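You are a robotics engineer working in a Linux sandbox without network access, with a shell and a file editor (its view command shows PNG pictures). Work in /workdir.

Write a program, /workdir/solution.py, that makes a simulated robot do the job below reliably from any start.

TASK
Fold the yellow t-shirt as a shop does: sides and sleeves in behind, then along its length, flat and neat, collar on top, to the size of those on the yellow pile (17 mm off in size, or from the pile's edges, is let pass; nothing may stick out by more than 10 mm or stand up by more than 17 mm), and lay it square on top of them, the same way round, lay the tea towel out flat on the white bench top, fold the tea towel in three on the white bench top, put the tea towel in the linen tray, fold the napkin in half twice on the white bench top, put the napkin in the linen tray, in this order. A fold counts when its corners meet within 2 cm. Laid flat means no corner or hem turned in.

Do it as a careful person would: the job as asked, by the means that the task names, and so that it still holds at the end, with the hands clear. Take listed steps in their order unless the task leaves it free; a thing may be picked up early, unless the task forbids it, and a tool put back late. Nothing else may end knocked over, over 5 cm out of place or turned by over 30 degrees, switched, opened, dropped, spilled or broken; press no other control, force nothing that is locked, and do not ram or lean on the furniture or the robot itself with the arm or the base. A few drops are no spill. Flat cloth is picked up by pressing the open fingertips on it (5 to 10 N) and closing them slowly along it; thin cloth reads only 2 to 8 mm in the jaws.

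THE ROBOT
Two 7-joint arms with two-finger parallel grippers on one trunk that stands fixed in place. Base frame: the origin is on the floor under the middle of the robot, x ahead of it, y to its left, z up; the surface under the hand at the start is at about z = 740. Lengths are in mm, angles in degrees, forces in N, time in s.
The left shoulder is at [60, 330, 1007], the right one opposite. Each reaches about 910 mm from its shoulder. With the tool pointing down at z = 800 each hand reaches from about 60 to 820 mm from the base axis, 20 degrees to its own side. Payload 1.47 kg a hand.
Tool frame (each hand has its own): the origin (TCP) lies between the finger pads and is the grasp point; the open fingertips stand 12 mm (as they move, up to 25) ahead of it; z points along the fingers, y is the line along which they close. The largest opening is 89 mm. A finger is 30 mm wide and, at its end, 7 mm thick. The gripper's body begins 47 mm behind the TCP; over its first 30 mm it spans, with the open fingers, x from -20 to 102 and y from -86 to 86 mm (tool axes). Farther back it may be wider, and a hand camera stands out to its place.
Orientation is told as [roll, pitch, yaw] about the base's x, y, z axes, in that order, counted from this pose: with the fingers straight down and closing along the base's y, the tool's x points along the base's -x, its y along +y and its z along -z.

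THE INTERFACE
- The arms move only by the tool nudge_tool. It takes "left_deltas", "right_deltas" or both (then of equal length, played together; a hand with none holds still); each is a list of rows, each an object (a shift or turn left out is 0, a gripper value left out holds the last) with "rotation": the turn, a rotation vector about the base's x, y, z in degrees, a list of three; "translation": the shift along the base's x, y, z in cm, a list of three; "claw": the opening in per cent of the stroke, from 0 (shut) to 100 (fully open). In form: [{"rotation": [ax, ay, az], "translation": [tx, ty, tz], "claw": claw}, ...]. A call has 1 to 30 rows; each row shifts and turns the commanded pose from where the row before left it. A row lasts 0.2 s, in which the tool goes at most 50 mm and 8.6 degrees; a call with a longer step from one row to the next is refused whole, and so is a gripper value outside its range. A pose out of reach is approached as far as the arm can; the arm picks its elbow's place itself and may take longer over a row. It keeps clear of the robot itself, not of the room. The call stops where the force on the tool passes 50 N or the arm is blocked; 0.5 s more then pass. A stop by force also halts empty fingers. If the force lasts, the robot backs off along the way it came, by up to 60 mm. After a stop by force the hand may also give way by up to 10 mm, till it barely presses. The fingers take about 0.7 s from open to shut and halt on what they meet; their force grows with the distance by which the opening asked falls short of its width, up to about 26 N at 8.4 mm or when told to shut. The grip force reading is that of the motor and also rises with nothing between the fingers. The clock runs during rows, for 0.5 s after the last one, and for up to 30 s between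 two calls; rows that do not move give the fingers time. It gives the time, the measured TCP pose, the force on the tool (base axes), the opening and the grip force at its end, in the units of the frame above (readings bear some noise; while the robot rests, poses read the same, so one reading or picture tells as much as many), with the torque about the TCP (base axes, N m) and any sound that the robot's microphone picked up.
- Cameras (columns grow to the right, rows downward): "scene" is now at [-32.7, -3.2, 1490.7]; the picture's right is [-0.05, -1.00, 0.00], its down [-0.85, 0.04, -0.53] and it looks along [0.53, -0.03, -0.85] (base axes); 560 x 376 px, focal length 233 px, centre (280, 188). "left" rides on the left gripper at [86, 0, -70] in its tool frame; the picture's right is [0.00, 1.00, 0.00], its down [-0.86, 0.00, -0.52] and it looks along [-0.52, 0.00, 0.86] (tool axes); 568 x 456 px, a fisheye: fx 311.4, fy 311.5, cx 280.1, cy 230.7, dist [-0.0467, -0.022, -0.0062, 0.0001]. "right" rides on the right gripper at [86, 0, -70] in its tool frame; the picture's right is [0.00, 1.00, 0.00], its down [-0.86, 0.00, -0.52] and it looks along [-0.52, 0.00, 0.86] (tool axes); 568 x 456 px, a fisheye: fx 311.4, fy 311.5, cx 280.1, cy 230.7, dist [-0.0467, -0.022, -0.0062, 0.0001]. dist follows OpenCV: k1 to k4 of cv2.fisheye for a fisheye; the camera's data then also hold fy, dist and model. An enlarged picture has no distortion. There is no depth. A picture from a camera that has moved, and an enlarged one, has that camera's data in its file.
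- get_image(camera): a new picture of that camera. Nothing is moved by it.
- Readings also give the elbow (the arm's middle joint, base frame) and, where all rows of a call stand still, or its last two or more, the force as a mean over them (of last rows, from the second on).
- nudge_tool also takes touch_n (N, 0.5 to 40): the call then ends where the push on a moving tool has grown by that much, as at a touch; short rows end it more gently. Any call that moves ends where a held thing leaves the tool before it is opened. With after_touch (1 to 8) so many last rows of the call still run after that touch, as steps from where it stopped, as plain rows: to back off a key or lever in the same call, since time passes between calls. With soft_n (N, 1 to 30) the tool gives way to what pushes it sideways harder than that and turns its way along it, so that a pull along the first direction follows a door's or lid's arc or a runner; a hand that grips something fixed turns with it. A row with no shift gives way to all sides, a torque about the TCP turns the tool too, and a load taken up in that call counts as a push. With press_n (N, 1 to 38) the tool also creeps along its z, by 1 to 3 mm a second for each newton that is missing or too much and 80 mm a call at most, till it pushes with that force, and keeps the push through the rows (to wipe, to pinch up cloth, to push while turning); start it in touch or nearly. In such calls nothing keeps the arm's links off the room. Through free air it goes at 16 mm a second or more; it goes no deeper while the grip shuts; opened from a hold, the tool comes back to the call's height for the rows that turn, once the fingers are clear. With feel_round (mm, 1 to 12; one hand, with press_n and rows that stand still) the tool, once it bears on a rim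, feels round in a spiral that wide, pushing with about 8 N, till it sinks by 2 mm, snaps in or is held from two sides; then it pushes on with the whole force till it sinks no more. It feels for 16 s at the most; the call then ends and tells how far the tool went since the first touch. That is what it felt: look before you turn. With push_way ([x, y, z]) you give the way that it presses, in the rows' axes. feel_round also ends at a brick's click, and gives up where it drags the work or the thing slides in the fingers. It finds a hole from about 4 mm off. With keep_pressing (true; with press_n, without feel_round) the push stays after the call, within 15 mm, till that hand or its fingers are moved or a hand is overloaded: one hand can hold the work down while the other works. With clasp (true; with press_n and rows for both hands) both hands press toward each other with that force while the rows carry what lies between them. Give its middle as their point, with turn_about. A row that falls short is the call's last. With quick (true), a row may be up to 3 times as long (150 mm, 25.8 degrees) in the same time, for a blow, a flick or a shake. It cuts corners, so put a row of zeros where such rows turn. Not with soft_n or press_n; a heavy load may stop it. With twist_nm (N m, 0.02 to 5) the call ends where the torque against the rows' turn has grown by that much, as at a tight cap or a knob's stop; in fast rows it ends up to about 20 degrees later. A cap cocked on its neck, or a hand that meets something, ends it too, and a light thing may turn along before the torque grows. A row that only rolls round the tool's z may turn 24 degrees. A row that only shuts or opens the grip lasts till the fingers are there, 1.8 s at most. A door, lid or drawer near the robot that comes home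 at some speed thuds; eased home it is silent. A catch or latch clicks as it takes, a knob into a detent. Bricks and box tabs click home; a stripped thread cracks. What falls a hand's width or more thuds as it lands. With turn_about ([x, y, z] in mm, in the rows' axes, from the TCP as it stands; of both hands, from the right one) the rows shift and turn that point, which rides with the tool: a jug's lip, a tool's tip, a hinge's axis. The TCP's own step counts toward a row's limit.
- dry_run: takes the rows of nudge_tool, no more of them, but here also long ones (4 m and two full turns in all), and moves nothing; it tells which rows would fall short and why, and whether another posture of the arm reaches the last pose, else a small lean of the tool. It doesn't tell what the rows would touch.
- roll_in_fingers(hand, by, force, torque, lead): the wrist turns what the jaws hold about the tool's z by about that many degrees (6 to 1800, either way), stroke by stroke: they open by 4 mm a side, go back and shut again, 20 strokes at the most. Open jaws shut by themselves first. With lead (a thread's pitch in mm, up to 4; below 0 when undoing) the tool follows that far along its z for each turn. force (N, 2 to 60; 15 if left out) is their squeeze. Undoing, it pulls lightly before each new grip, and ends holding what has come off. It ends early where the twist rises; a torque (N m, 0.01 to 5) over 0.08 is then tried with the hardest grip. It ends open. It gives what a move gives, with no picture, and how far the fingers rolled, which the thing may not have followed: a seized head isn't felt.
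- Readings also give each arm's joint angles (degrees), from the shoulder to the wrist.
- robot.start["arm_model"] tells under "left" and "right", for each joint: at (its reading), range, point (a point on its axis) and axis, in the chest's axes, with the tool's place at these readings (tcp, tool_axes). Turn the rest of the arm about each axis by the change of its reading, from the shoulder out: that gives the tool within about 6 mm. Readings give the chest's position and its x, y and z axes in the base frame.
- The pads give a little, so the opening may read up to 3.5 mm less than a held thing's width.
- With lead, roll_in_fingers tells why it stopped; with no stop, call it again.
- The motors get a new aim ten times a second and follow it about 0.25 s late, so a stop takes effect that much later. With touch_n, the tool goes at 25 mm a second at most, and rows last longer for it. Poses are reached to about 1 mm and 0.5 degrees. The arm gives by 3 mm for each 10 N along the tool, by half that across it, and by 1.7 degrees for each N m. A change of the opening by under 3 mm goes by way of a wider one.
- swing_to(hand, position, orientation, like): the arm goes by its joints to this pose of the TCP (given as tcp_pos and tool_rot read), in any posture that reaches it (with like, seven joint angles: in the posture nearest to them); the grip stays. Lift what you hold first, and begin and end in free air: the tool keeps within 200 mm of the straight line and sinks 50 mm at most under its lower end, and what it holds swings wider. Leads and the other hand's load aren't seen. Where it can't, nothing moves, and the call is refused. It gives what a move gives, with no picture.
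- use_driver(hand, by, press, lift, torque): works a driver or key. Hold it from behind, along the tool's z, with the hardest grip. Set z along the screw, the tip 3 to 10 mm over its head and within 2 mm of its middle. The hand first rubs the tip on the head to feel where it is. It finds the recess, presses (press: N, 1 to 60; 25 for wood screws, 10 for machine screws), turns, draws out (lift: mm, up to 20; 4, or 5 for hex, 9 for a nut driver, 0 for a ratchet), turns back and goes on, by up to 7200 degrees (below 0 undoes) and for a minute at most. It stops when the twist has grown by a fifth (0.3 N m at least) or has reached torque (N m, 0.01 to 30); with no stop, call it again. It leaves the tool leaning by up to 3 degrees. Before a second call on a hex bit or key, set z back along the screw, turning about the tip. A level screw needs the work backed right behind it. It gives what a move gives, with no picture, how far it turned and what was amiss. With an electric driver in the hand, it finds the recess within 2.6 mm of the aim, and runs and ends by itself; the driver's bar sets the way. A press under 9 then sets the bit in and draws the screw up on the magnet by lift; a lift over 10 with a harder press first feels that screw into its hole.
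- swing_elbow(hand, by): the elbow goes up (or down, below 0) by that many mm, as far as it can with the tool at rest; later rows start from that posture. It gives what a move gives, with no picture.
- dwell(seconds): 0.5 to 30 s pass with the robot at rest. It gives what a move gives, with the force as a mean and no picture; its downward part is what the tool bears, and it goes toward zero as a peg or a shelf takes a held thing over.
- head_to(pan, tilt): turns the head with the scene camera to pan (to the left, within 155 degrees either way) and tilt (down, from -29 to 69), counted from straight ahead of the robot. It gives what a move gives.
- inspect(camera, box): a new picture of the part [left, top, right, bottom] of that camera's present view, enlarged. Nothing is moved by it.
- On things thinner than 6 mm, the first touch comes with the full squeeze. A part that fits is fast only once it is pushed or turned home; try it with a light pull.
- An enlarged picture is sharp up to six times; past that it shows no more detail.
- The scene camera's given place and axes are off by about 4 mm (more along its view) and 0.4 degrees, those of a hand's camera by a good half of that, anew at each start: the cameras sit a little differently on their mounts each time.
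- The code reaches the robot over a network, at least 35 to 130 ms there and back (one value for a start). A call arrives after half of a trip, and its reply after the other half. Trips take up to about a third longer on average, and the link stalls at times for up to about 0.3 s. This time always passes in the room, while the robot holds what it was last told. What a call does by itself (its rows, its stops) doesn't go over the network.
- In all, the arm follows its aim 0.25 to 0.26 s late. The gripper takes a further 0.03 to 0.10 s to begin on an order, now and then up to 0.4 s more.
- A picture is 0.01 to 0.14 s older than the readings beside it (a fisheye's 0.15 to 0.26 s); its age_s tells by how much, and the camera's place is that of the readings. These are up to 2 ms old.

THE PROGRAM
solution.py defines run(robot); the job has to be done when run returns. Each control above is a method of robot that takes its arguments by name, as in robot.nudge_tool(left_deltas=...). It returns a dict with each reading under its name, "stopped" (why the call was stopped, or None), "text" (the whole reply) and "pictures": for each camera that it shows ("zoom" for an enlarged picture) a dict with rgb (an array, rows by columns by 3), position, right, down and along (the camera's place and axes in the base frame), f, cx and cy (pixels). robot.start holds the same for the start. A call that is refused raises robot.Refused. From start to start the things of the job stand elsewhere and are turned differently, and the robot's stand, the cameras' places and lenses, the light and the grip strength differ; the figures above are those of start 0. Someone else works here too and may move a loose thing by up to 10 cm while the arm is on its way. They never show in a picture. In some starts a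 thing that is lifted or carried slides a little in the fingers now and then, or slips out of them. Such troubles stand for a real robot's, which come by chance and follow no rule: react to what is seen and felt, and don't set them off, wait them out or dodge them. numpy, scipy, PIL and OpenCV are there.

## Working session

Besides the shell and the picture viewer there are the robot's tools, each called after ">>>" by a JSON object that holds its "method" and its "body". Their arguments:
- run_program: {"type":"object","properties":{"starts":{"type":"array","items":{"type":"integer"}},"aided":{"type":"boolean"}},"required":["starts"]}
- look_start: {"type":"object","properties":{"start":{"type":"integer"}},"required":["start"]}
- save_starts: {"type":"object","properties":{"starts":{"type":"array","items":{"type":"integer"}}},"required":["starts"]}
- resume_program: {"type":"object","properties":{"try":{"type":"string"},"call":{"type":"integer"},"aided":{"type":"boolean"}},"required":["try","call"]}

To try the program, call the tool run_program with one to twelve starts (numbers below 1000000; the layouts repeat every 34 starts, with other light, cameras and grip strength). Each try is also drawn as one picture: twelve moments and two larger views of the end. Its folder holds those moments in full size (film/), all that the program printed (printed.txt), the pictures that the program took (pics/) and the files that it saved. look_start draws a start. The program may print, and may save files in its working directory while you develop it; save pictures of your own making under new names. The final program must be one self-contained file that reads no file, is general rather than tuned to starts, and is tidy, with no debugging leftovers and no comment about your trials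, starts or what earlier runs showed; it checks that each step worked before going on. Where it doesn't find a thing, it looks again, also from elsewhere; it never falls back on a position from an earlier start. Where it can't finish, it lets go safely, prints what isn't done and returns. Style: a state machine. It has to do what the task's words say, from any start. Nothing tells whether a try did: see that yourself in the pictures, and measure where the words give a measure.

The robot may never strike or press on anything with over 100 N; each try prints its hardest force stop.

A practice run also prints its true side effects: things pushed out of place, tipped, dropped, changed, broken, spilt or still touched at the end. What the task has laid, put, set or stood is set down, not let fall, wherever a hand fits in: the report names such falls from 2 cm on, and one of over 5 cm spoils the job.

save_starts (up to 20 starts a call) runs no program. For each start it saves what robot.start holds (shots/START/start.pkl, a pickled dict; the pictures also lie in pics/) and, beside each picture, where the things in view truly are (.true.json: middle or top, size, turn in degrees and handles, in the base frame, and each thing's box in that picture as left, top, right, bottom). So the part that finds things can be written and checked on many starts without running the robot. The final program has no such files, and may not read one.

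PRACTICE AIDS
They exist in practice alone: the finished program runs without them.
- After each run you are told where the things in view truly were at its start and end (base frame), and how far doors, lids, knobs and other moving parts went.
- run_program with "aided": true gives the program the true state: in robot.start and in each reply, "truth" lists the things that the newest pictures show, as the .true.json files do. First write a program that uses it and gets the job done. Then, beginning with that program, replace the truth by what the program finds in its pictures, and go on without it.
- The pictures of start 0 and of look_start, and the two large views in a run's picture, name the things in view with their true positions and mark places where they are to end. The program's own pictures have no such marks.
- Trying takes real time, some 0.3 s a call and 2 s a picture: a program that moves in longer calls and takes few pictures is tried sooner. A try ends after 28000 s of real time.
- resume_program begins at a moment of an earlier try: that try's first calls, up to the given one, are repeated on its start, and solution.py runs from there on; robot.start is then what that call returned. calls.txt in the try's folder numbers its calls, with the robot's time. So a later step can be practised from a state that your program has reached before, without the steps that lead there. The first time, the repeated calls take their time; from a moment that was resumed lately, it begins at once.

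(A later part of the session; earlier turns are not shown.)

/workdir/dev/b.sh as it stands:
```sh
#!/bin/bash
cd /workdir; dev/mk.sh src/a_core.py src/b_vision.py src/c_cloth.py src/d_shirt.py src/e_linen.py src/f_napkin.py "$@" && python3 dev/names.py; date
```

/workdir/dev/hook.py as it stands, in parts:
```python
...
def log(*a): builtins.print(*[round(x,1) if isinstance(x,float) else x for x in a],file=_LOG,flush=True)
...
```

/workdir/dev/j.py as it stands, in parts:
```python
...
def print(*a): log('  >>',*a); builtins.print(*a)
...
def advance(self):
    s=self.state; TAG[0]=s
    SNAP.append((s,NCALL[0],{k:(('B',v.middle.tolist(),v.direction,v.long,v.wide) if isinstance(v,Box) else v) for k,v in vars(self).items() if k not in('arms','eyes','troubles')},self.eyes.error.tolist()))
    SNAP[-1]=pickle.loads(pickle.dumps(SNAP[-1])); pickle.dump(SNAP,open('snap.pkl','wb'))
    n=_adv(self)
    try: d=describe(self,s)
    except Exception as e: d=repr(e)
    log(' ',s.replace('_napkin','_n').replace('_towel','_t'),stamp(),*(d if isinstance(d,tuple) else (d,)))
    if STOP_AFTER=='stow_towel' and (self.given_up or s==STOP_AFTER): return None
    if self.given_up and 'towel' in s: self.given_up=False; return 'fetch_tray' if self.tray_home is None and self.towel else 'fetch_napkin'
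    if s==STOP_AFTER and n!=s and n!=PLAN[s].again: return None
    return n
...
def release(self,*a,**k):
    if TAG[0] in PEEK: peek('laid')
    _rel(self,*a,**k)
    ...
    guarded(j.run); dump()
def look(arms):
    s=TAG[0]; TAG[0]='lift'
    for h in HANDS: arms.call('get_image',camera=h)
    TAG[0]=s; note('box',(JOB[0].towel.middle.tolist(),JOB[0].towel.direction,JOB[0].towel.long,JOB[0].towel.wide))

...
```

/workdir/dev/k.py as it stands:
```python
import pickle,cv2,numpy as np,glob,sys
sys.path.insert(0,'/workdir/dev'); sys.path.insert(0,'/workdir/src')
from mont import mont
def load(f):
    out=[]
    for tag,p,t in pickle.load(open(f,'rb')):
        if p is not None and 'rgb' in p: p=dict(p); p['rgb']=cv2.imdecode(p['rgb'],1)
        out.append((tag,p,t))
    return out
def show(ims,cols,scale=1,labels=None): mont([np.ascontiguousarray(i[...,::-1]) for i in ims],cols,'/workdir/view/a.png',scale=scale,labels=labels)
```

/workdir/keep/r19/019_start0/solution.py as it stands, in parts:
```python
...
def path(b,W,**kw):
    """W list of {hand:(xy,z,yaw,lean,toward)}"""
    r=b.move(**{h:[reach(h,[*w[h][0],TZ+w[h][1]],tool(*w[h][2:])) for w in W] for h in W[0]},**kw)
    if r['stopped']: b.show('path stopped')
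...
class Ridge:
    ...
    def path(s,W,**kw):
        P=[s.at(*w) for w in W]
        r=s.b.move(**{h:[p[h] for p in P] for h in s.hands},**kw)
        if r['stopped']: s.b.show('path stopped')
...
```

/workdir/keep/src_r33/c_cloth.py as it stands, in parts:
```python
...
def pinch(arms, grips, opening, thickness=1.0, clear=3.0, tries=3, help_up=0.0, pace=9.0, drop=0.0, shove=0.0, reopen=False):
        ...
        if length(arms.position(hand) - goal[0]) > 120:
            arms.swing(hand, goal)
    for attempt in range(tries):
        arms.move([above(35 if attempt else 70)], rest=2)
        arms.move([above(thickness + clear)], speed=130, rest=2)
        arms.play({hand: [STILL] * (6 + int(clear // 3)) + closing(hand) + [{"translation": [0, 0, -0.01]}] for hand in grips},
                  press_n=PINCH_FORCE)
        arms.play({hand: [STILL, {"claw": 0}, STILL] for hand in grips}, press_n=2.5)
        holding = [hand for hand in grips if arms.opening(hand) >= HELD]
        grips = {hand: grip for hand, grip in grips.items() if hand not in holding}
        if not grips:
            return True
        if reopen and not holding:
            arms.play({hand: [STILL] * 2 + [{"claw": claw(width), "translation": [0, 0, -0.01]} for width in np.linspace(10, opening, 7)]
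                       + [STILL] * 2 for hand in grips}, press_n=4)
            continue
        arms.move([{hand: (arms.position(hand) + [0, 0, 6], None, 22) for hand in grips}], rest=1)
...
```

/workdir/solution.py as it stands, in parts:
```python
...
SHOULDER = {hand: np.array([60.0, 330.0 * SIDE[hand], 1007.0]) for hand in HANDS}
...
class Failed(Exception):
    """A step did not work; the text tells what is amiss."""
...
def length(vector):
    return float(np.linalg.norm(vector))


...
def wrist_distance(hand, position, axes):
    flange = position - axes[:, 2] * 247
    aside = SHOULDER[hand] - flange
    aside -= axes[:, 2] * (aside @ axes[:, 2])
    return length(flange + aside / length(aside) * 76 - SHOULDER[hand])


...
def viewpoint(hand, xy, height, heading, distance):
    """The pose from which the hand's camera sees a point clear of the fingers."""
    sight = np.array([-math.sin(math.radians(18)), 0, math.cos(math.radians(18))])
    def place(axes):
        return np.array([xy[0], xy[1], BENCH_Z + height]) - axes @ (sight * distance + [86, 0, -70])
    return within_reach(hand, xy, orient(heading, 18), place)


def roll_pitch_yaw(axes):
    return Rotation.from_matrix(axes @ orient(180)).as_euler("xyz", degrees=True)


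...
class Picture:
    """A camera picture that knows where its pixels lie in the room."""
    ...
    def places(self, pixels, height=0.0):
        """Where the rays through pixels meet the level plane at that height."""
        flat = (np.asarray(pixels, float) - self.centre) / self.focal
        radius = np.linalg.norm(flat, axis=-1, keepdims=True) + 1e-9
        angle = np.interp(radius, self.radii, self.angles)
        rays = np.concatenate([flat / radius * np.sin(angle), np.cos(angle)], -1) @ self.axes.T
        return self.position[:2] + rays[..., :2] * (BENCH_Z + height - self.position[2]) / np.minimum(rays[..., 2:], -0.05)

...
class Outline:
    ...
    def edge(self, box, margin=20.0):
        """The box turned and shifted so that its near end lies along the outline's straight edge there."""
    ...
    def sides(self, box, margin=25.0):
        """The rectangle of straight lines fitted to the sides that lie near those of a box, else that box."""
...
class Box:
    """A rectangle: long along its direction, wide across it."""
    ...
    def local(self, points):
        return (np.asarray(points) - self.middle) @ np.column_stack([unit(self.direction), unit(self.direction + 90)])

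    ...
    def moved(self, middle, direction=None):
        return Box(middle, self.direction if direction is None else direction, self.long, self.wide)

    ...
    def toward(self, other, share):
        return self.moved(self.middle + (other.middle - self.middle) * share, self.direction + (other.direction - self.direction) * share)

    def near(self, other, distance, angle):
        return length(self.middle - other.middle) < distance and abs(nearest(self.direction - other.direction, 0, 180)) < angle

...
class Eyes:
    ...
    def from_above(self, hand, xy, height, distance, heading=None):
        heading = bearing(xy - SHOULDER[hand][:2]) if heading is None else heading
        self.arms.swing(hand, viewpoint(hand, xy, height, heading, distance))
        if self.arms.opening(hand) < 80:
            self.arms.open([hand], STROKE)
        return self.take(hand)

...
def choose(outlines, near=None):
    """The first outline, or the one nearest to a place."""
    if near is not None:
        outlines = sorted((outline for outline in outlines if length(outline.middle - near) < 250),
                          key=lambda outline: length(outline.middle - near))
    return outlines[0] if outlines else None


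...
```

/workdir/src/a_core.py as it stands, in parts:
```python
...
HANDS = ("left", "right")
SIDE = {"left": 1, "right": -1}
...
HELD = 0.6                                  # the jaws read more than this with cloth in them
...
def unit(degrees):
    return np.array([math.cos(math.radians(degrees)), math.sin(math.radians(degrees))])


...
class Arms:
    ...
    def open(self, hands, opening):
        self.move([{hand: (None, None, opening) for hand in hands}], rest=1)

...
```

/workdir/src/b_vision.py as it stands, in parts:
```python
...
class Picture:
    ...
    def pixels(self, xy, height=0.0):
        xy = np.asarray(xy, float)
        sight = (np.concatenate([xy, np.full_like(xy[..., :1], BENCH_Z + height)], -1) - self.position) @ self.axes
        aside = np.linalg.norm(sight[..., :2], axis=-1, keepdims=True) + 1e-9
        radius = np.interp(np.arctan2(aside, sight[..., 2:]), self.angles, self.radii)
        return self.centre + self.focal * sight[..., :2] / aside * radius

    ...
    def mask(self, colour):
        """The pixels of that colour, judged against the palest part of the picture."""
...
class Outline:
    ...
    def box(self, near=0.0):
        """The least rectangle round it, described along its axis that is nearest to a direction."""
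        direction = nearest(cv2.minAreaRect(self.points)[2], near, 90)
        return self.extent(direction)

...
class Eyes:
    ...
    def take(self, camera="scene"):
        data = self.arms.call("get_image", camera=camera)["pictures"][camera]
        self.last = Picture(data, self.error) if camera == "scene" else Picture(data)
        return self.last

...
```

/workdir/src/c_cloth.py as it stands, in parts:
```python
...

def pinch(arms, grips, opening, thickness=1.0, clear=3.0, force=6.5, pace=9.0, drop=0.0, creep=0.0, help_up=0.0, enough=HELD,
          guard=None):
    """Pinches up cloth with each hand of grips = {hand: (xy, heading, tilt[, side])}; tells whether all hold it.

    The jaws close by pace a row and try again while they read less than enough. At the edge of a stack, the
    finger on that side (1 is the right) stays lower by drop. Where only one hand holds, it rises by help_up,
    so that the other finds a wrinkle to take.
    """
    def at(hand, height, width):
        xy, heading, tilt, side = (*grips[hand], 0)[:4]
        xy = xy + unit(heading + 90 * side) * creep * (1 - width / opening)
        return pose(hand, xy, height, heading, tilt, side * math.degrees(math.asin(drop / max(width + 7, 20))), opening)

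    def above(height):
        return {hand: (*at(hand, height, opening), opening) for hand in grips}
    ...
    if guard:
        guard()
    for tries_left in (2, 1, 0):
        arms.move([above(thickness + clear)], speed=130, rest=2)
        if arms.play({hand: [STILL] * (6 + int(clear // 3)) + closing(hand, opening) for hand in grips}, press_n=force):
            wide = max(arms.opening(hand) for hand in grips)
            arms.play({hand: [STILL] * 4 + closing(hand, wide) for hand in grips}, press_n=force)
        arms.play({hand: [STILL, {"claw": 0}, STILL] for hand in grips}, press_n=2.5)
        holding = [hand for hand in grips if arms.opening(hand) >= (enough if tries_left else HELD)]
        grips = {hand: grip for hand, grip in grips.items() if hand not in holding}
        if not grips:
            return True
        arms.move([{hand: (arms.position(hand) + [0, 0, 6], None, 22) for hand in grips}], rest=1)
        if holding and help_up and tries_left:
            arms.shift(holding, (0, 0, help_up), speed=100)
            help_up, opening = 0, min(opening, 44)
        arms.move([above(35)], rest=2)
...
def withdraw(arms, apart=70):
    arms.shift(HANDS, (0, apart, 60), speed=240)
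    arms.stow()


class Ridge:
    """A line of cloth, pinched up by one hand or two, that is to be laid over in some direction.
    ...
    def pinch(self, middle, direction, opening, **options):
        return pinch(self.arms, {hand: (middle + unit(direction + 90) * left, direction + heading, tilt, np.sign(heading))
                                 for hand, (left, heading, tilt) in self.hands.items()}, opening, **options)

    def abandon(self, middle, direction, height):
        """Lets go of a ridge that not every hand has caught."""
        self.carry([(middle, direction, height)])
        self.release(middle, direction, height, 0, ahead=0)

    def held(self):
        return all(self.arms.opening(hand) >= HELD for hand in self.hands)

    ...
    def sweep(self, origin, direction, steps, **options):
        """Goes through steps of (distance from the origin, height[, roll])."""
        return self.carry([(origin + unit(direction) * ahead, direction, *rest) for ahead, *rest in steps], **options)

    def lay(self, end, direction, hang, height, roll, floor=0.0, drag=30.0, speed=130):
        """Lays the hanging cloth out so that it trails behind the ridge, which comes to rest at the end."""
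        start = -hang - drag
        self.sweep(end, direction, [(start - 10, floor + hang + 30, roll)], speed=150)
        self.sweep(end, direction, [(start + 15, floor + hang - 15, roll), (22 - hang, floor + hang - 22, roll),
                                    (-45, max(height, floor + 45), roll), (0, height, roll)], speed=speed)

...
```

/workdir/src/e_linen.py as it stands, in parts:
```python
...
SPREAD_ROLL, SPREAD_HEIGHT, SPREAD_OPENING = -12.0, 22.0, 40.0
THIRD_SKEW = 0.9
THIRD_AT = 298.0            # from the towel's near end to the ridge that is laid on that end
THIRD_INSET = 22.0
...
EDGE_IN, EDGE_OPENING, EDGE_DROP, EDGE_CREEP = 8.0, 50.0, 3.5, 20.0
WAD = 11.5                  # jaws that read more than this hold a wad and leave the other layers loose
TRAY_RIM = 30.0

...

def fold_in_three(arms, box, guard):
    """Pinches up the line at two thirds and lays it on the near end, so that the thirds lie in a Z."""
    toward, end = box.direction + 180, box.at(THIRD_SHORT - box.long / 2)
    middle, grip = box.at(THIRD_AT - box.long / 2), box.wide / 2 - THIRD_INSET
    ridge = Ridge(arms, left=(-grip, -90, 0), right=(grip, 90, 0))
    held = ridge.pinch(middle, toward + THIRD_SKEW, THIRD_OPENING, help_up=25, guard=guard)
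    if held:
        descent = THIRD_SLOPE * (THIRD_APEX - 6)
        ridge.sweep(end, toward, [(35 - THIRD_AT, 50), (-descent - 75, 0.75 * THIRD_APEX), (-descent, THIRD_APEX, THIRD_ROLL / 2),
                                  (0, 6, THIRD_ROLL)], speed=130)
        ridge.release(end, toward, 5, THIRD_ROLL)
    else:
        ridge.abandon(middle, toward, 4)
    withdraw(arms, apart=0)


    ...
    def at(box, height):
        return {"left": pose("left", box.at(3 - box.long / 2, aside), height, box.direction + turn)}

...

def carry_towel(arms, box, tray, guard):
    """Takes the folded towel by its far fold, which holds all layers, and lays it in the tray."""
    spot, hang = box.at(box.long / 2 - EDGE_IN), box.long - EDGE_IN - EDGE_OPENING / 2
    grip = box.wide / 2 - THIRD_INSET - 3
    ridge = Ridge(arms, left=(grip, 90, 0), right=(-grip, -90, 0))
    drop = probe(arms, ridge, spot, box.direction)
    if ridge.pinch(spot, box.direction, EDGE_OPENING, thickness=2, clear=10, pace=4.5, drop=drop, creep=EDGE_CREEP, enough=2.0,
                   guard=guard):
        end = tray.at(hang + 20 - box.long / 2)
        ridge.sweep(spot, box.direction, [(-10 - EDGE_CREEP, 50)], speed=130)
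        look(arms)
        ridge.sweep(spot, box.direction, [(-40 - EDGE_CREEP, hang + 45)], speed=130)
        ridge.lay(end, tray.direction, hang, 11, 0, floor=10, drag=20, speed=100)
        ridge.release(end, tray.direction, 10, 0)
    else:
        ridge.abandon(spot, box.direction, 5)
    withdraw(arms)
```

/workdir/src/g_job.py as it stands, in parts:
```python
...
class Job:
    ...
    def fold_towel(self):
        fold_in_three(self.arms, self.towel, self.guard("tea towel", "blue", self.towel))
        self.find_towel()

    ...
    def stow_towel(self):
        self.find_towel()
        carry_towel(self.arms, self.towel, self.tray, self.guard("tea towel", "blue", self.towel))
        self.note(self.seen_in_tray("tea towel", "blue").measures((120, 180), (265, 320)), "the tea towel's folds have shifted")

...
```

View /workdir/view/a.png

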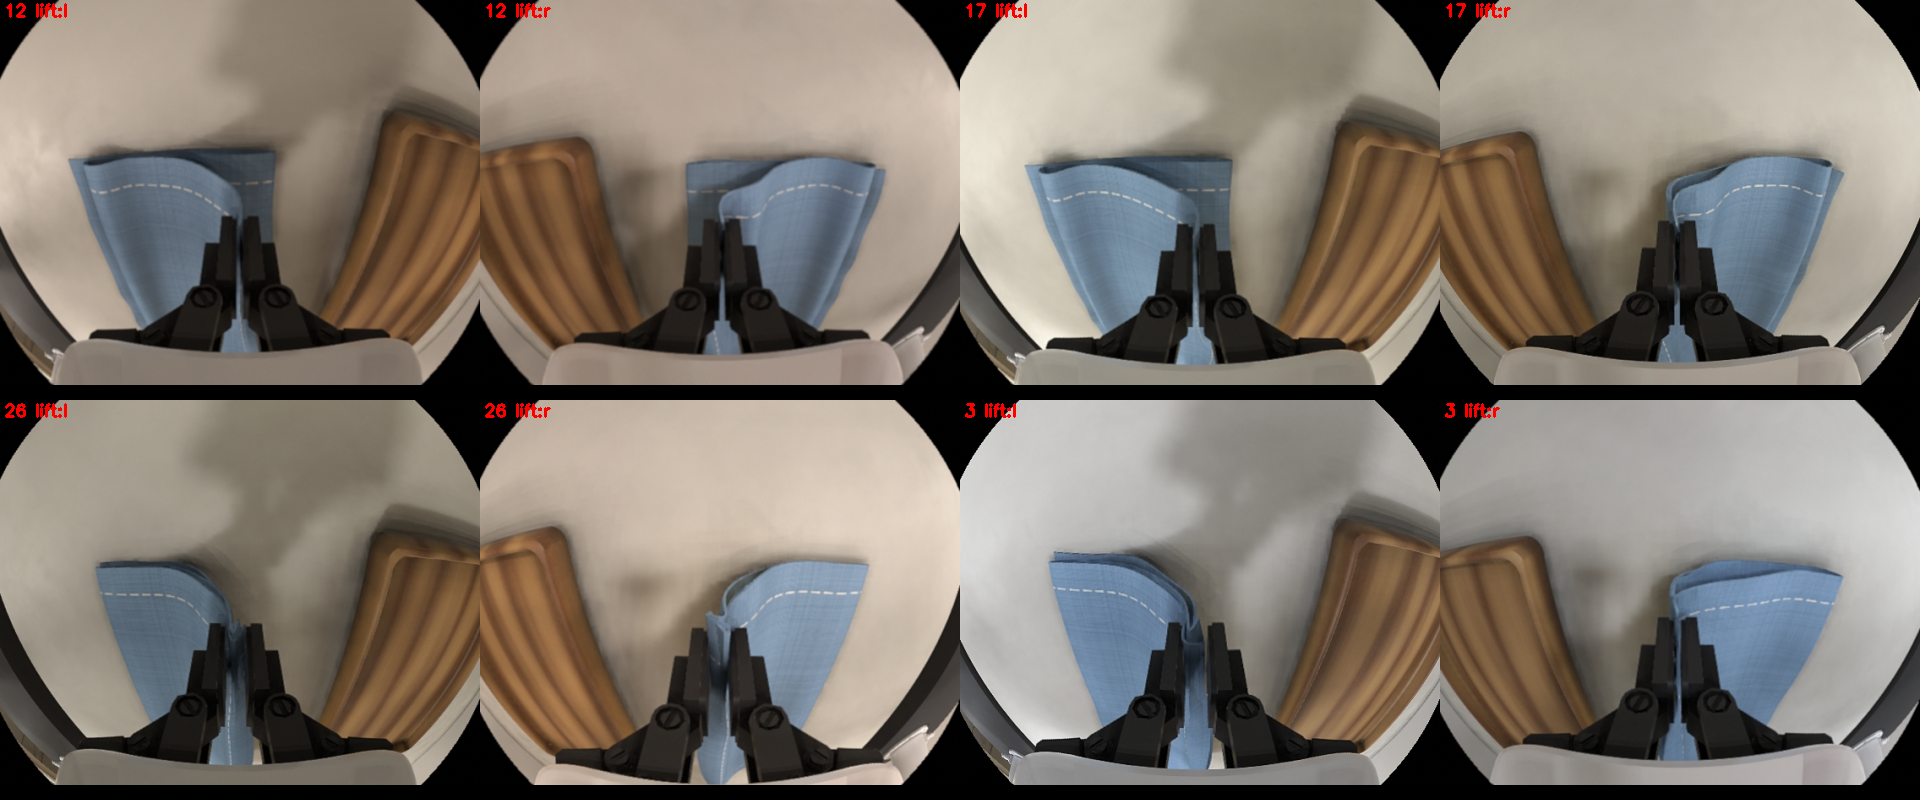

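```bash
cd /workdir; grep -h "^  fetch_n" view/r40.txt view/r41.txt view/r42.txt | sed 's/.*deg//' | cut -c1-22 | tr '\n' ';'; echo; python3 dev/zf.py 43,298,0.9 | cut -c1-50 | tr '\n' ';'; python3 - <<'E'
def sub(f,a,b):
    s=open(f).read(); assert a in s,(f,a); open(f,'w').write(s.replace(a,b))
e='src/e_linen.py'; c='src/c_cloth.py'; g='src/g_job.py'
s=open(e).read(); i=s.index("def carry_towel")
s=s[:i]+'''def fold_left_behind(eyes, hand, box):
    """Where a hand's camera sees the far fold still lying on the bench, from that fold's first place; None if it is lifted."""
    picture, offsets = eyes.take(hand), np.arange(-26, 1)
    line = [box.at(box.long / 2 + offset, SIDE[hand] * (box.wide / 2 - 18)) for offset in offsets]
    columns, rows = picture.pixels(line).round().astype(int).T
    seen = offsets[picture.mask("blue")[rows, columns] > 0]
    return float(seen.max()) if len(seen) > 2 else None


def lift_towel(eyes, ridge, box, guard):
    """Lifts the folded towel's far side, and tells whether it is held. A hand that has the top layer only grips anew."""
    def pinch_at(own, offset, **options):
        return own.pinch(box.at(box.long / 2 + offset - EDGE_IN), box.direction, EDGE_OPENING, thickness=2, clear=10, pace=4.5,
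                         drop=options.pop("drop", EDGE_DROP), creep=EDGE_CREEP, **options)

    spot = box.at(box.long / 2 - EDGE_IN - EDGE_CREEP)
    if not pinch_at(ridge, 0, guard=guard, drop=FIRST_DROP):
        return False
    for tries_left in (2, 1, 0):
        ridge.sweep(spot, box.direction, [(-10, 50)], speed=130, rest=1)
        loose = {hand: offset for hand in HANDS if (offset := fold_left_behind(eyes, hand, box)) is not None}
        look(loose)
        if not (loose and tries_left):
            return True
        ridge.sweep(spot, box.direction, [(0, 6)], speed=100)
        for hand, offset in loose.items():
            own = Ridge(ridge.arms, **{hand: ridge.hands[hand]})
            own.release(spot + unit(box.direction) * offset, box.direction, 5, 0)
            eyes.take(hand)
            if not pinch_at(own, offset, force=RETRY_FORCE):
                return False


def carry_towel(eyes, box, tray, guard):
    """Takes the folded towel by its far fold, which holds all layers, and lays it in the tray."""
    spot, hang = box.at(box.long / 2 - EDGE_IN - EDGE_CREEP), box.long - EDGE_IN - EDGE_OPENING / 2
    grip = box.wide / 2 - THIRD_INSET - 3
    ridge = Ridge(eyes.arms, left=(grip, 90, 0), right=(-grip, -90, 0))
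    if lift_towel(eyes, ridge, box, guard):
        end = tray.at(hang + 4 - box.long / 2)
        ridge.sweep(spot, box.direction, [(-40, hang + 45)], speed=130)
        ridge.lay(end, tray.direction, hang, 11, 0, floor=10, drag=20, speed=100)
        ridge.release(end, tray.direction, 10, 0)
    else:
        ridge.abandon(spot, box.direction, 5)
    withdraw(eyes.arms)


'''
s=s.replace("WAD = 11.5                  # jaws that read more than this hold a wad and leave the other layers loose\n","FIRST_DROP, RETRY_FORCE = 3.5, 6.5\n")
open(e,'w').write(s)
sub(g,"carry_towel(self.arms,","carry_towel(self.eyes,")
sub(c,'''help_up=0.0, enough=HELD,
          guard=None):''','''help_up=0.0, guard=None):''')
sub(c,'''    The jaws close by pace a row and try again while they read less than enough. At the edge of a stack, the
    finger on that side (1 is the right) stays lower by drop. Where only one hand holds, it rises by help_up,
    so that the other finds a wrinkle to take.''','''    The jaws close by pace a row and try again while they are empty. At the edge of a stack, the finger on that
    side (1 is the right) stays lower by drop, and the hand creeps away from that side. Where only one hand
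    holds, it rises by help_up, so that the other finds a wrinkle to take.''')
sub(c,">= (enough if tries_left else HELD)]",">= HELD]")
s=open('dev/j.py').read(); s=s[:s.index('def look(arms)')]+'''def look(loose): log('    loose',loose); TAG[0]=TAG[0].rstrip('0123')+str(len(LOOKS)); LOOKS.append(1)
LOOKS=[]
'''
open('dev/j.py','w').write(s)
E
```

```text
 219x253 [4,-13] [268,; 269x268 [-1,0] [270,2; 271x271 [0,0] [270,27; 269x268 [-1,0] [270,2; 270x270 [-1,0] [270,2; 271x270 [-1,0] [270,2; 271x270 [0,0] [270,27; 268x267 [0,0] [270,27; 266x266 [-1,-1] [270,; 269x268 [1,-1] [270,2; 270x270 [0,0] [270,27; 272x271 [0,0] [270,27; 259x252 [6,-8] [269,2; 266x266 [-1,-1] [269,; 269x268 [0,0] [270,27; 265x265 [-1,1] [270,2; 271x271 [0,-1] [270,2; 270x269 [0,0] [270,26; 268x267 [-1,0] [270,2; 269x269 [0,1] [269,26; 271x271 [0,0] [270,27; 265x265 [0,-1] [270,2; 267x267 [1,1] [270,27; 269x269 [0,0] [269,27; 269x268 [0,1] [270,27;
43 0 L 297/20/442 R 296/18/436 l2.6 r2.4 [[-69,-14;43 10 L 300/20/432 R 298/15/434 l2.4 r2.4 [[-72,-1;43 11 L 298/20/432 R 299/16/436 l2.3 r2.5 [[-73,-1;43 12 L 300/23/431 R 297/15/435 l2.3 r2.6 [[-70,-1;43 15 L 296/22/428 R 295/15/434 l2.4 r2.2 [[-70,-1;43 17 L 299/22/430 R 295/14/432 l2.6 r2.2 [[-70,-1;43 2 L 301/19/443 R 297/16/432 l2.3 r2.6 [[-69,-14;43 26 L 298/19/435 R 297/21/430 l2.5 r2.5 [[-69,-1;43 29 L 294/20/439 R 295/18/435 l2.6 r2.4 [[-66,-1;43 3 L 299/18/434 R 296/16/432 l2.2 r2.5 [[-73,-13;43 5 L 293/21/424 R 296/14/436 l2.5 r2.4 [[-73,-14;43 8 L 297/21/432 R 295/16/433 l2.6 r2.1 [[-69,-14;
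```

```bash
cd /workdir; python3 - <<'E'
def sub(f,a,b):
    s=open(f).read(); assert a in s,(f,a); open(f,'w').write(s.replace(a,b))
e='src/e_linen.py'; g='src/g_job.py'
sub(e,"THIRD_SKEW = 0.9\nTHIRD_AT = 298.0 ","THIRD_AT = 297.0 ")
sub(e,"toward + THIRD_SKEW,","toward,")
sub(e,"def fold_in_three(",'''def square_to_hem(eyes, box):
    """The towel's box, corrected by two close looks at its near hem from opposite sides."""
    outlines = [choose(eyes.from_above("left", box.at(-box.long / 2), 0, 300, heading).outlines("blue")) for heading in (70, -110)]
    if None in outlines:
        raise Failed("the tea towel's hem is not in sight")
    seen = outlines[0].edge(box).toward(outlines[1].edge(box), 0.5)
    if not seen.near(box, 20, 5):
        raise Failed("the tea towel has been moved")
    return seen.moved(box.at(box.local(seen.middle)[0]))


def fold_in_three(''')
sub(g,'''        fold_in_three(self.arms, self.towel,''','''        self.towel = square_to_hem(self.eyes, self.towel)
        fold_in_three(self.arms, self.towel,''')
open('dev/j.py','a').write('''_sq=square_to_hem
def square_to_hem(eyes,box):
    b=_sq(eyes,box); log('    hem (%.1f,%.1f) %.2fdeg %.0fx%.0f'%(*b.middle,b.direction,b.long,b.wide),'moved %.1f %.1f'%(box.local(b.middle)[0],b.direction-box.direction)); return b
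''')
s=open('dev/zf.py').read()
s=s.replace("m=re.search(r'\\((-?\\d+),(-?\\d+)\\) (-?[\\d.]+)deg (\\d+)x(\\d+)',L[sp])","m=re.search(r'\\((-?[\\d.]+),(-?[\\d.]+)\\) (-?[\\d.]+)deg (\\d+)x(\\d+)',([l for l in L[sp:i] if ' hem ' in l]+[L[sp]])[0])")
open('dev/zf.py','w').write(s)
E
cat > dev/var.py <<'E'
MODE='linen'; STOP_AFTER='stow_towel'; PEEK=()
S=[dict(FIRST_DROP=5.6,RETRY_FORCE=6.5),dict(FIRST_DROP=5.6,RETRY_FORCE=9.5,EDGE_DROP=3.3)]
VARIANTS={L:S[(i//2)%2] for i,L in enumerate([0,2,3,5,8,10,11,12,15,17,26,29])}
E
sed -i "s/    if STOP_AFTER=='stow_towel' and/    TAG[0]=s\n    if STOP_AFTER=='stow_towel' and/" dev/j.py
dev/b.sh src/g_job.py dev/hook.py dev/j.py dev/var.py; python3 --version; python3 - <<'E'
import sys; sys.path.insert(0,'/workdir/dev')
from k import *
exec(open('/workdir/solution.py').read().split('# ---- dev hooks')[0])
class Ey:
    def __init__(s,K): s.K=K
    def take(s,h): return Picture([p for tag,p,t in s.K if tag=='lift:'+h[0]][0])
for s in [0,2,3,5,8,10,11,12,15,17,26,29]:
    K=load(f'/workdir/keep/r43/{s}.pkl'); b=Box(*[t for tag,p,t in K if tag=='box'][0]); print(s,[fold_left_behind(Ey(K),h,b) for h in HANDS],end='; ')
for xy in ((350,60),(380,60),(330,110),(400,20)):
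  for hd in (70,-110):
    p,a=viewpoint('left',np.array(xy),0,hd,300); print(xy,hd,p.round(),roll_pitch_yaw(a).round(),round(wrist_distance('left',p,a)),round(length((p-a[:,2]*200-SHOULDER['left'])[:2])))
E
```

```text
built
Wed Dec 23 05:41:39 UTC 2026
Python 3.13.15
0 [None, None]; 2 [None, -5.0]; 3 [None, None]; 5 [None, 0.0]; 8 [None, 0.0]; 10 [None, None]; 11 [-3.0, None]; 12 [None, -18.0]; 15 [None, -4.0]; 17 [-17.0, None]; 26 [None, None]; 29 [None, None]; (350, 60) 70 [329.   3. 947.] [   0.   18. -110.] 435 458
(350, 60) -110 [371. 117. 947.] [ 0. 18. 70.] 337 366
(380, 60) 70 [359.   3. 947.] [   0.   18. -110.] 449 475
(380, 60) -110 [401. 117. 947.] [ 0. 18. 70.] 361 394
(330, 110) 70 [309.  53. 947.] [   0.   18. -110.] 387 405
(330, 110) -110 [351. 167. 947.] [ 0. 18. 70.] 308 329
(400, 20) 70 [379. -37. 947.] [   0.   18. -110.] 490 519
(400, 20) -110 [421.  77. 947.] [ 0. 18. 70.] 391 429
```

```bash
cd /workdir; python3 - <<'E'
def sub(f,a,b):
    s=open(f).read(); assert a in s,(f,a); open(f,'w').write(s.replace(a,b))
e='src/e_linen.py'
sub(e,'''    picture, offsets = eyes.take(hand), np.arange(-26, 1)
    line = [box.at(box.long / 2 + offset, SIDE[hand] * (box.wide / 2 - 18)) for offset in offsets]
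    columns, rows = picture.pixels(line).round().astype(int).T
    seen = offsets[picture.mask("blue")[rows, columns] > 0]
    return float(seen.max()) if len(seen) > 2 else None
''','''    picture = eyes.take(hand)
    patch = picture.patch(Box(box.at(box.long / 2 - 13, SIDE[hand] * (box.wide / 2 - 16)), box.direction, 26, 22))
    seen = np.argwhere(picture.mask("blue") & patch)[:, ::-1]
    return np.percentile(box.local(picture.places(seen))[:, 0], 95) - box.long / 2 if len(seen) > 0.08 * patch.sum() else None
''')
E
dev/b.sh src/g_job.py dev/hook.py dev/j.py dev/var.py; python3 - <<'E'
import sys; sys.path.insert(0,'/workdir/dev')
from k import *
exec(open('/workdir/solution.py').read().split('# ---- dev hooks')[0])
class Ey:
    def __init__(s,K): s.K=K
    def take(s,h): return Picture([p for tag,p,t in s.K if tag=='lift:'+h[0]][0])
for s in [0,2,3,5,8,10,11,12,15,17,26,29]:
    K=load(f'/workdir/keep/r43/{s}.pkl'); box=Box(*[t for tag,p,t in K if tag=='box'][0]); o=[]
    for h in HANDS:
        pic=Ey(K).take(h); pa=pic.patch(Box(box.at(box.long / 2 - 13, SIDE[h] * (box.wide / 2 - 16)), box.direction, 26, 22)); r=fold_left_behind(Ey(K),h,box)
        o.append((r and round(float(r)),round(float((pic.mask('blue')&pa).sum()/pa.sum()),2)))
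    print(s,o,end='; ')
E
```

```text
built
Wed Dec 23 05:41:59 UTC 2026
0 [(None, 0.0), (None, 0.0)]; 2 [(None, 0.0), (-5, 0.74)]; 3 [(None, 0.0), (None, 0.0)]; 5 [(None, 0.0), (-1, 0.74)]; 8 [(None, 0.0), (-1, 0.83)]; 10 [(None, 0.0), (None, 0.0)]; 11 [(-4, 0.81), (None, 0.0)]; 12 [(-17, 0.35), (-18, 0.33)]; 15 [(None, 0.0), (-5, 0.81)]; 17 [(-17, 0.36), (None, 0.0)]; 26 [(None, 0.0), (None, 0.0)]; 29 [(None, 0.0), (None, 0.0)]; 
```

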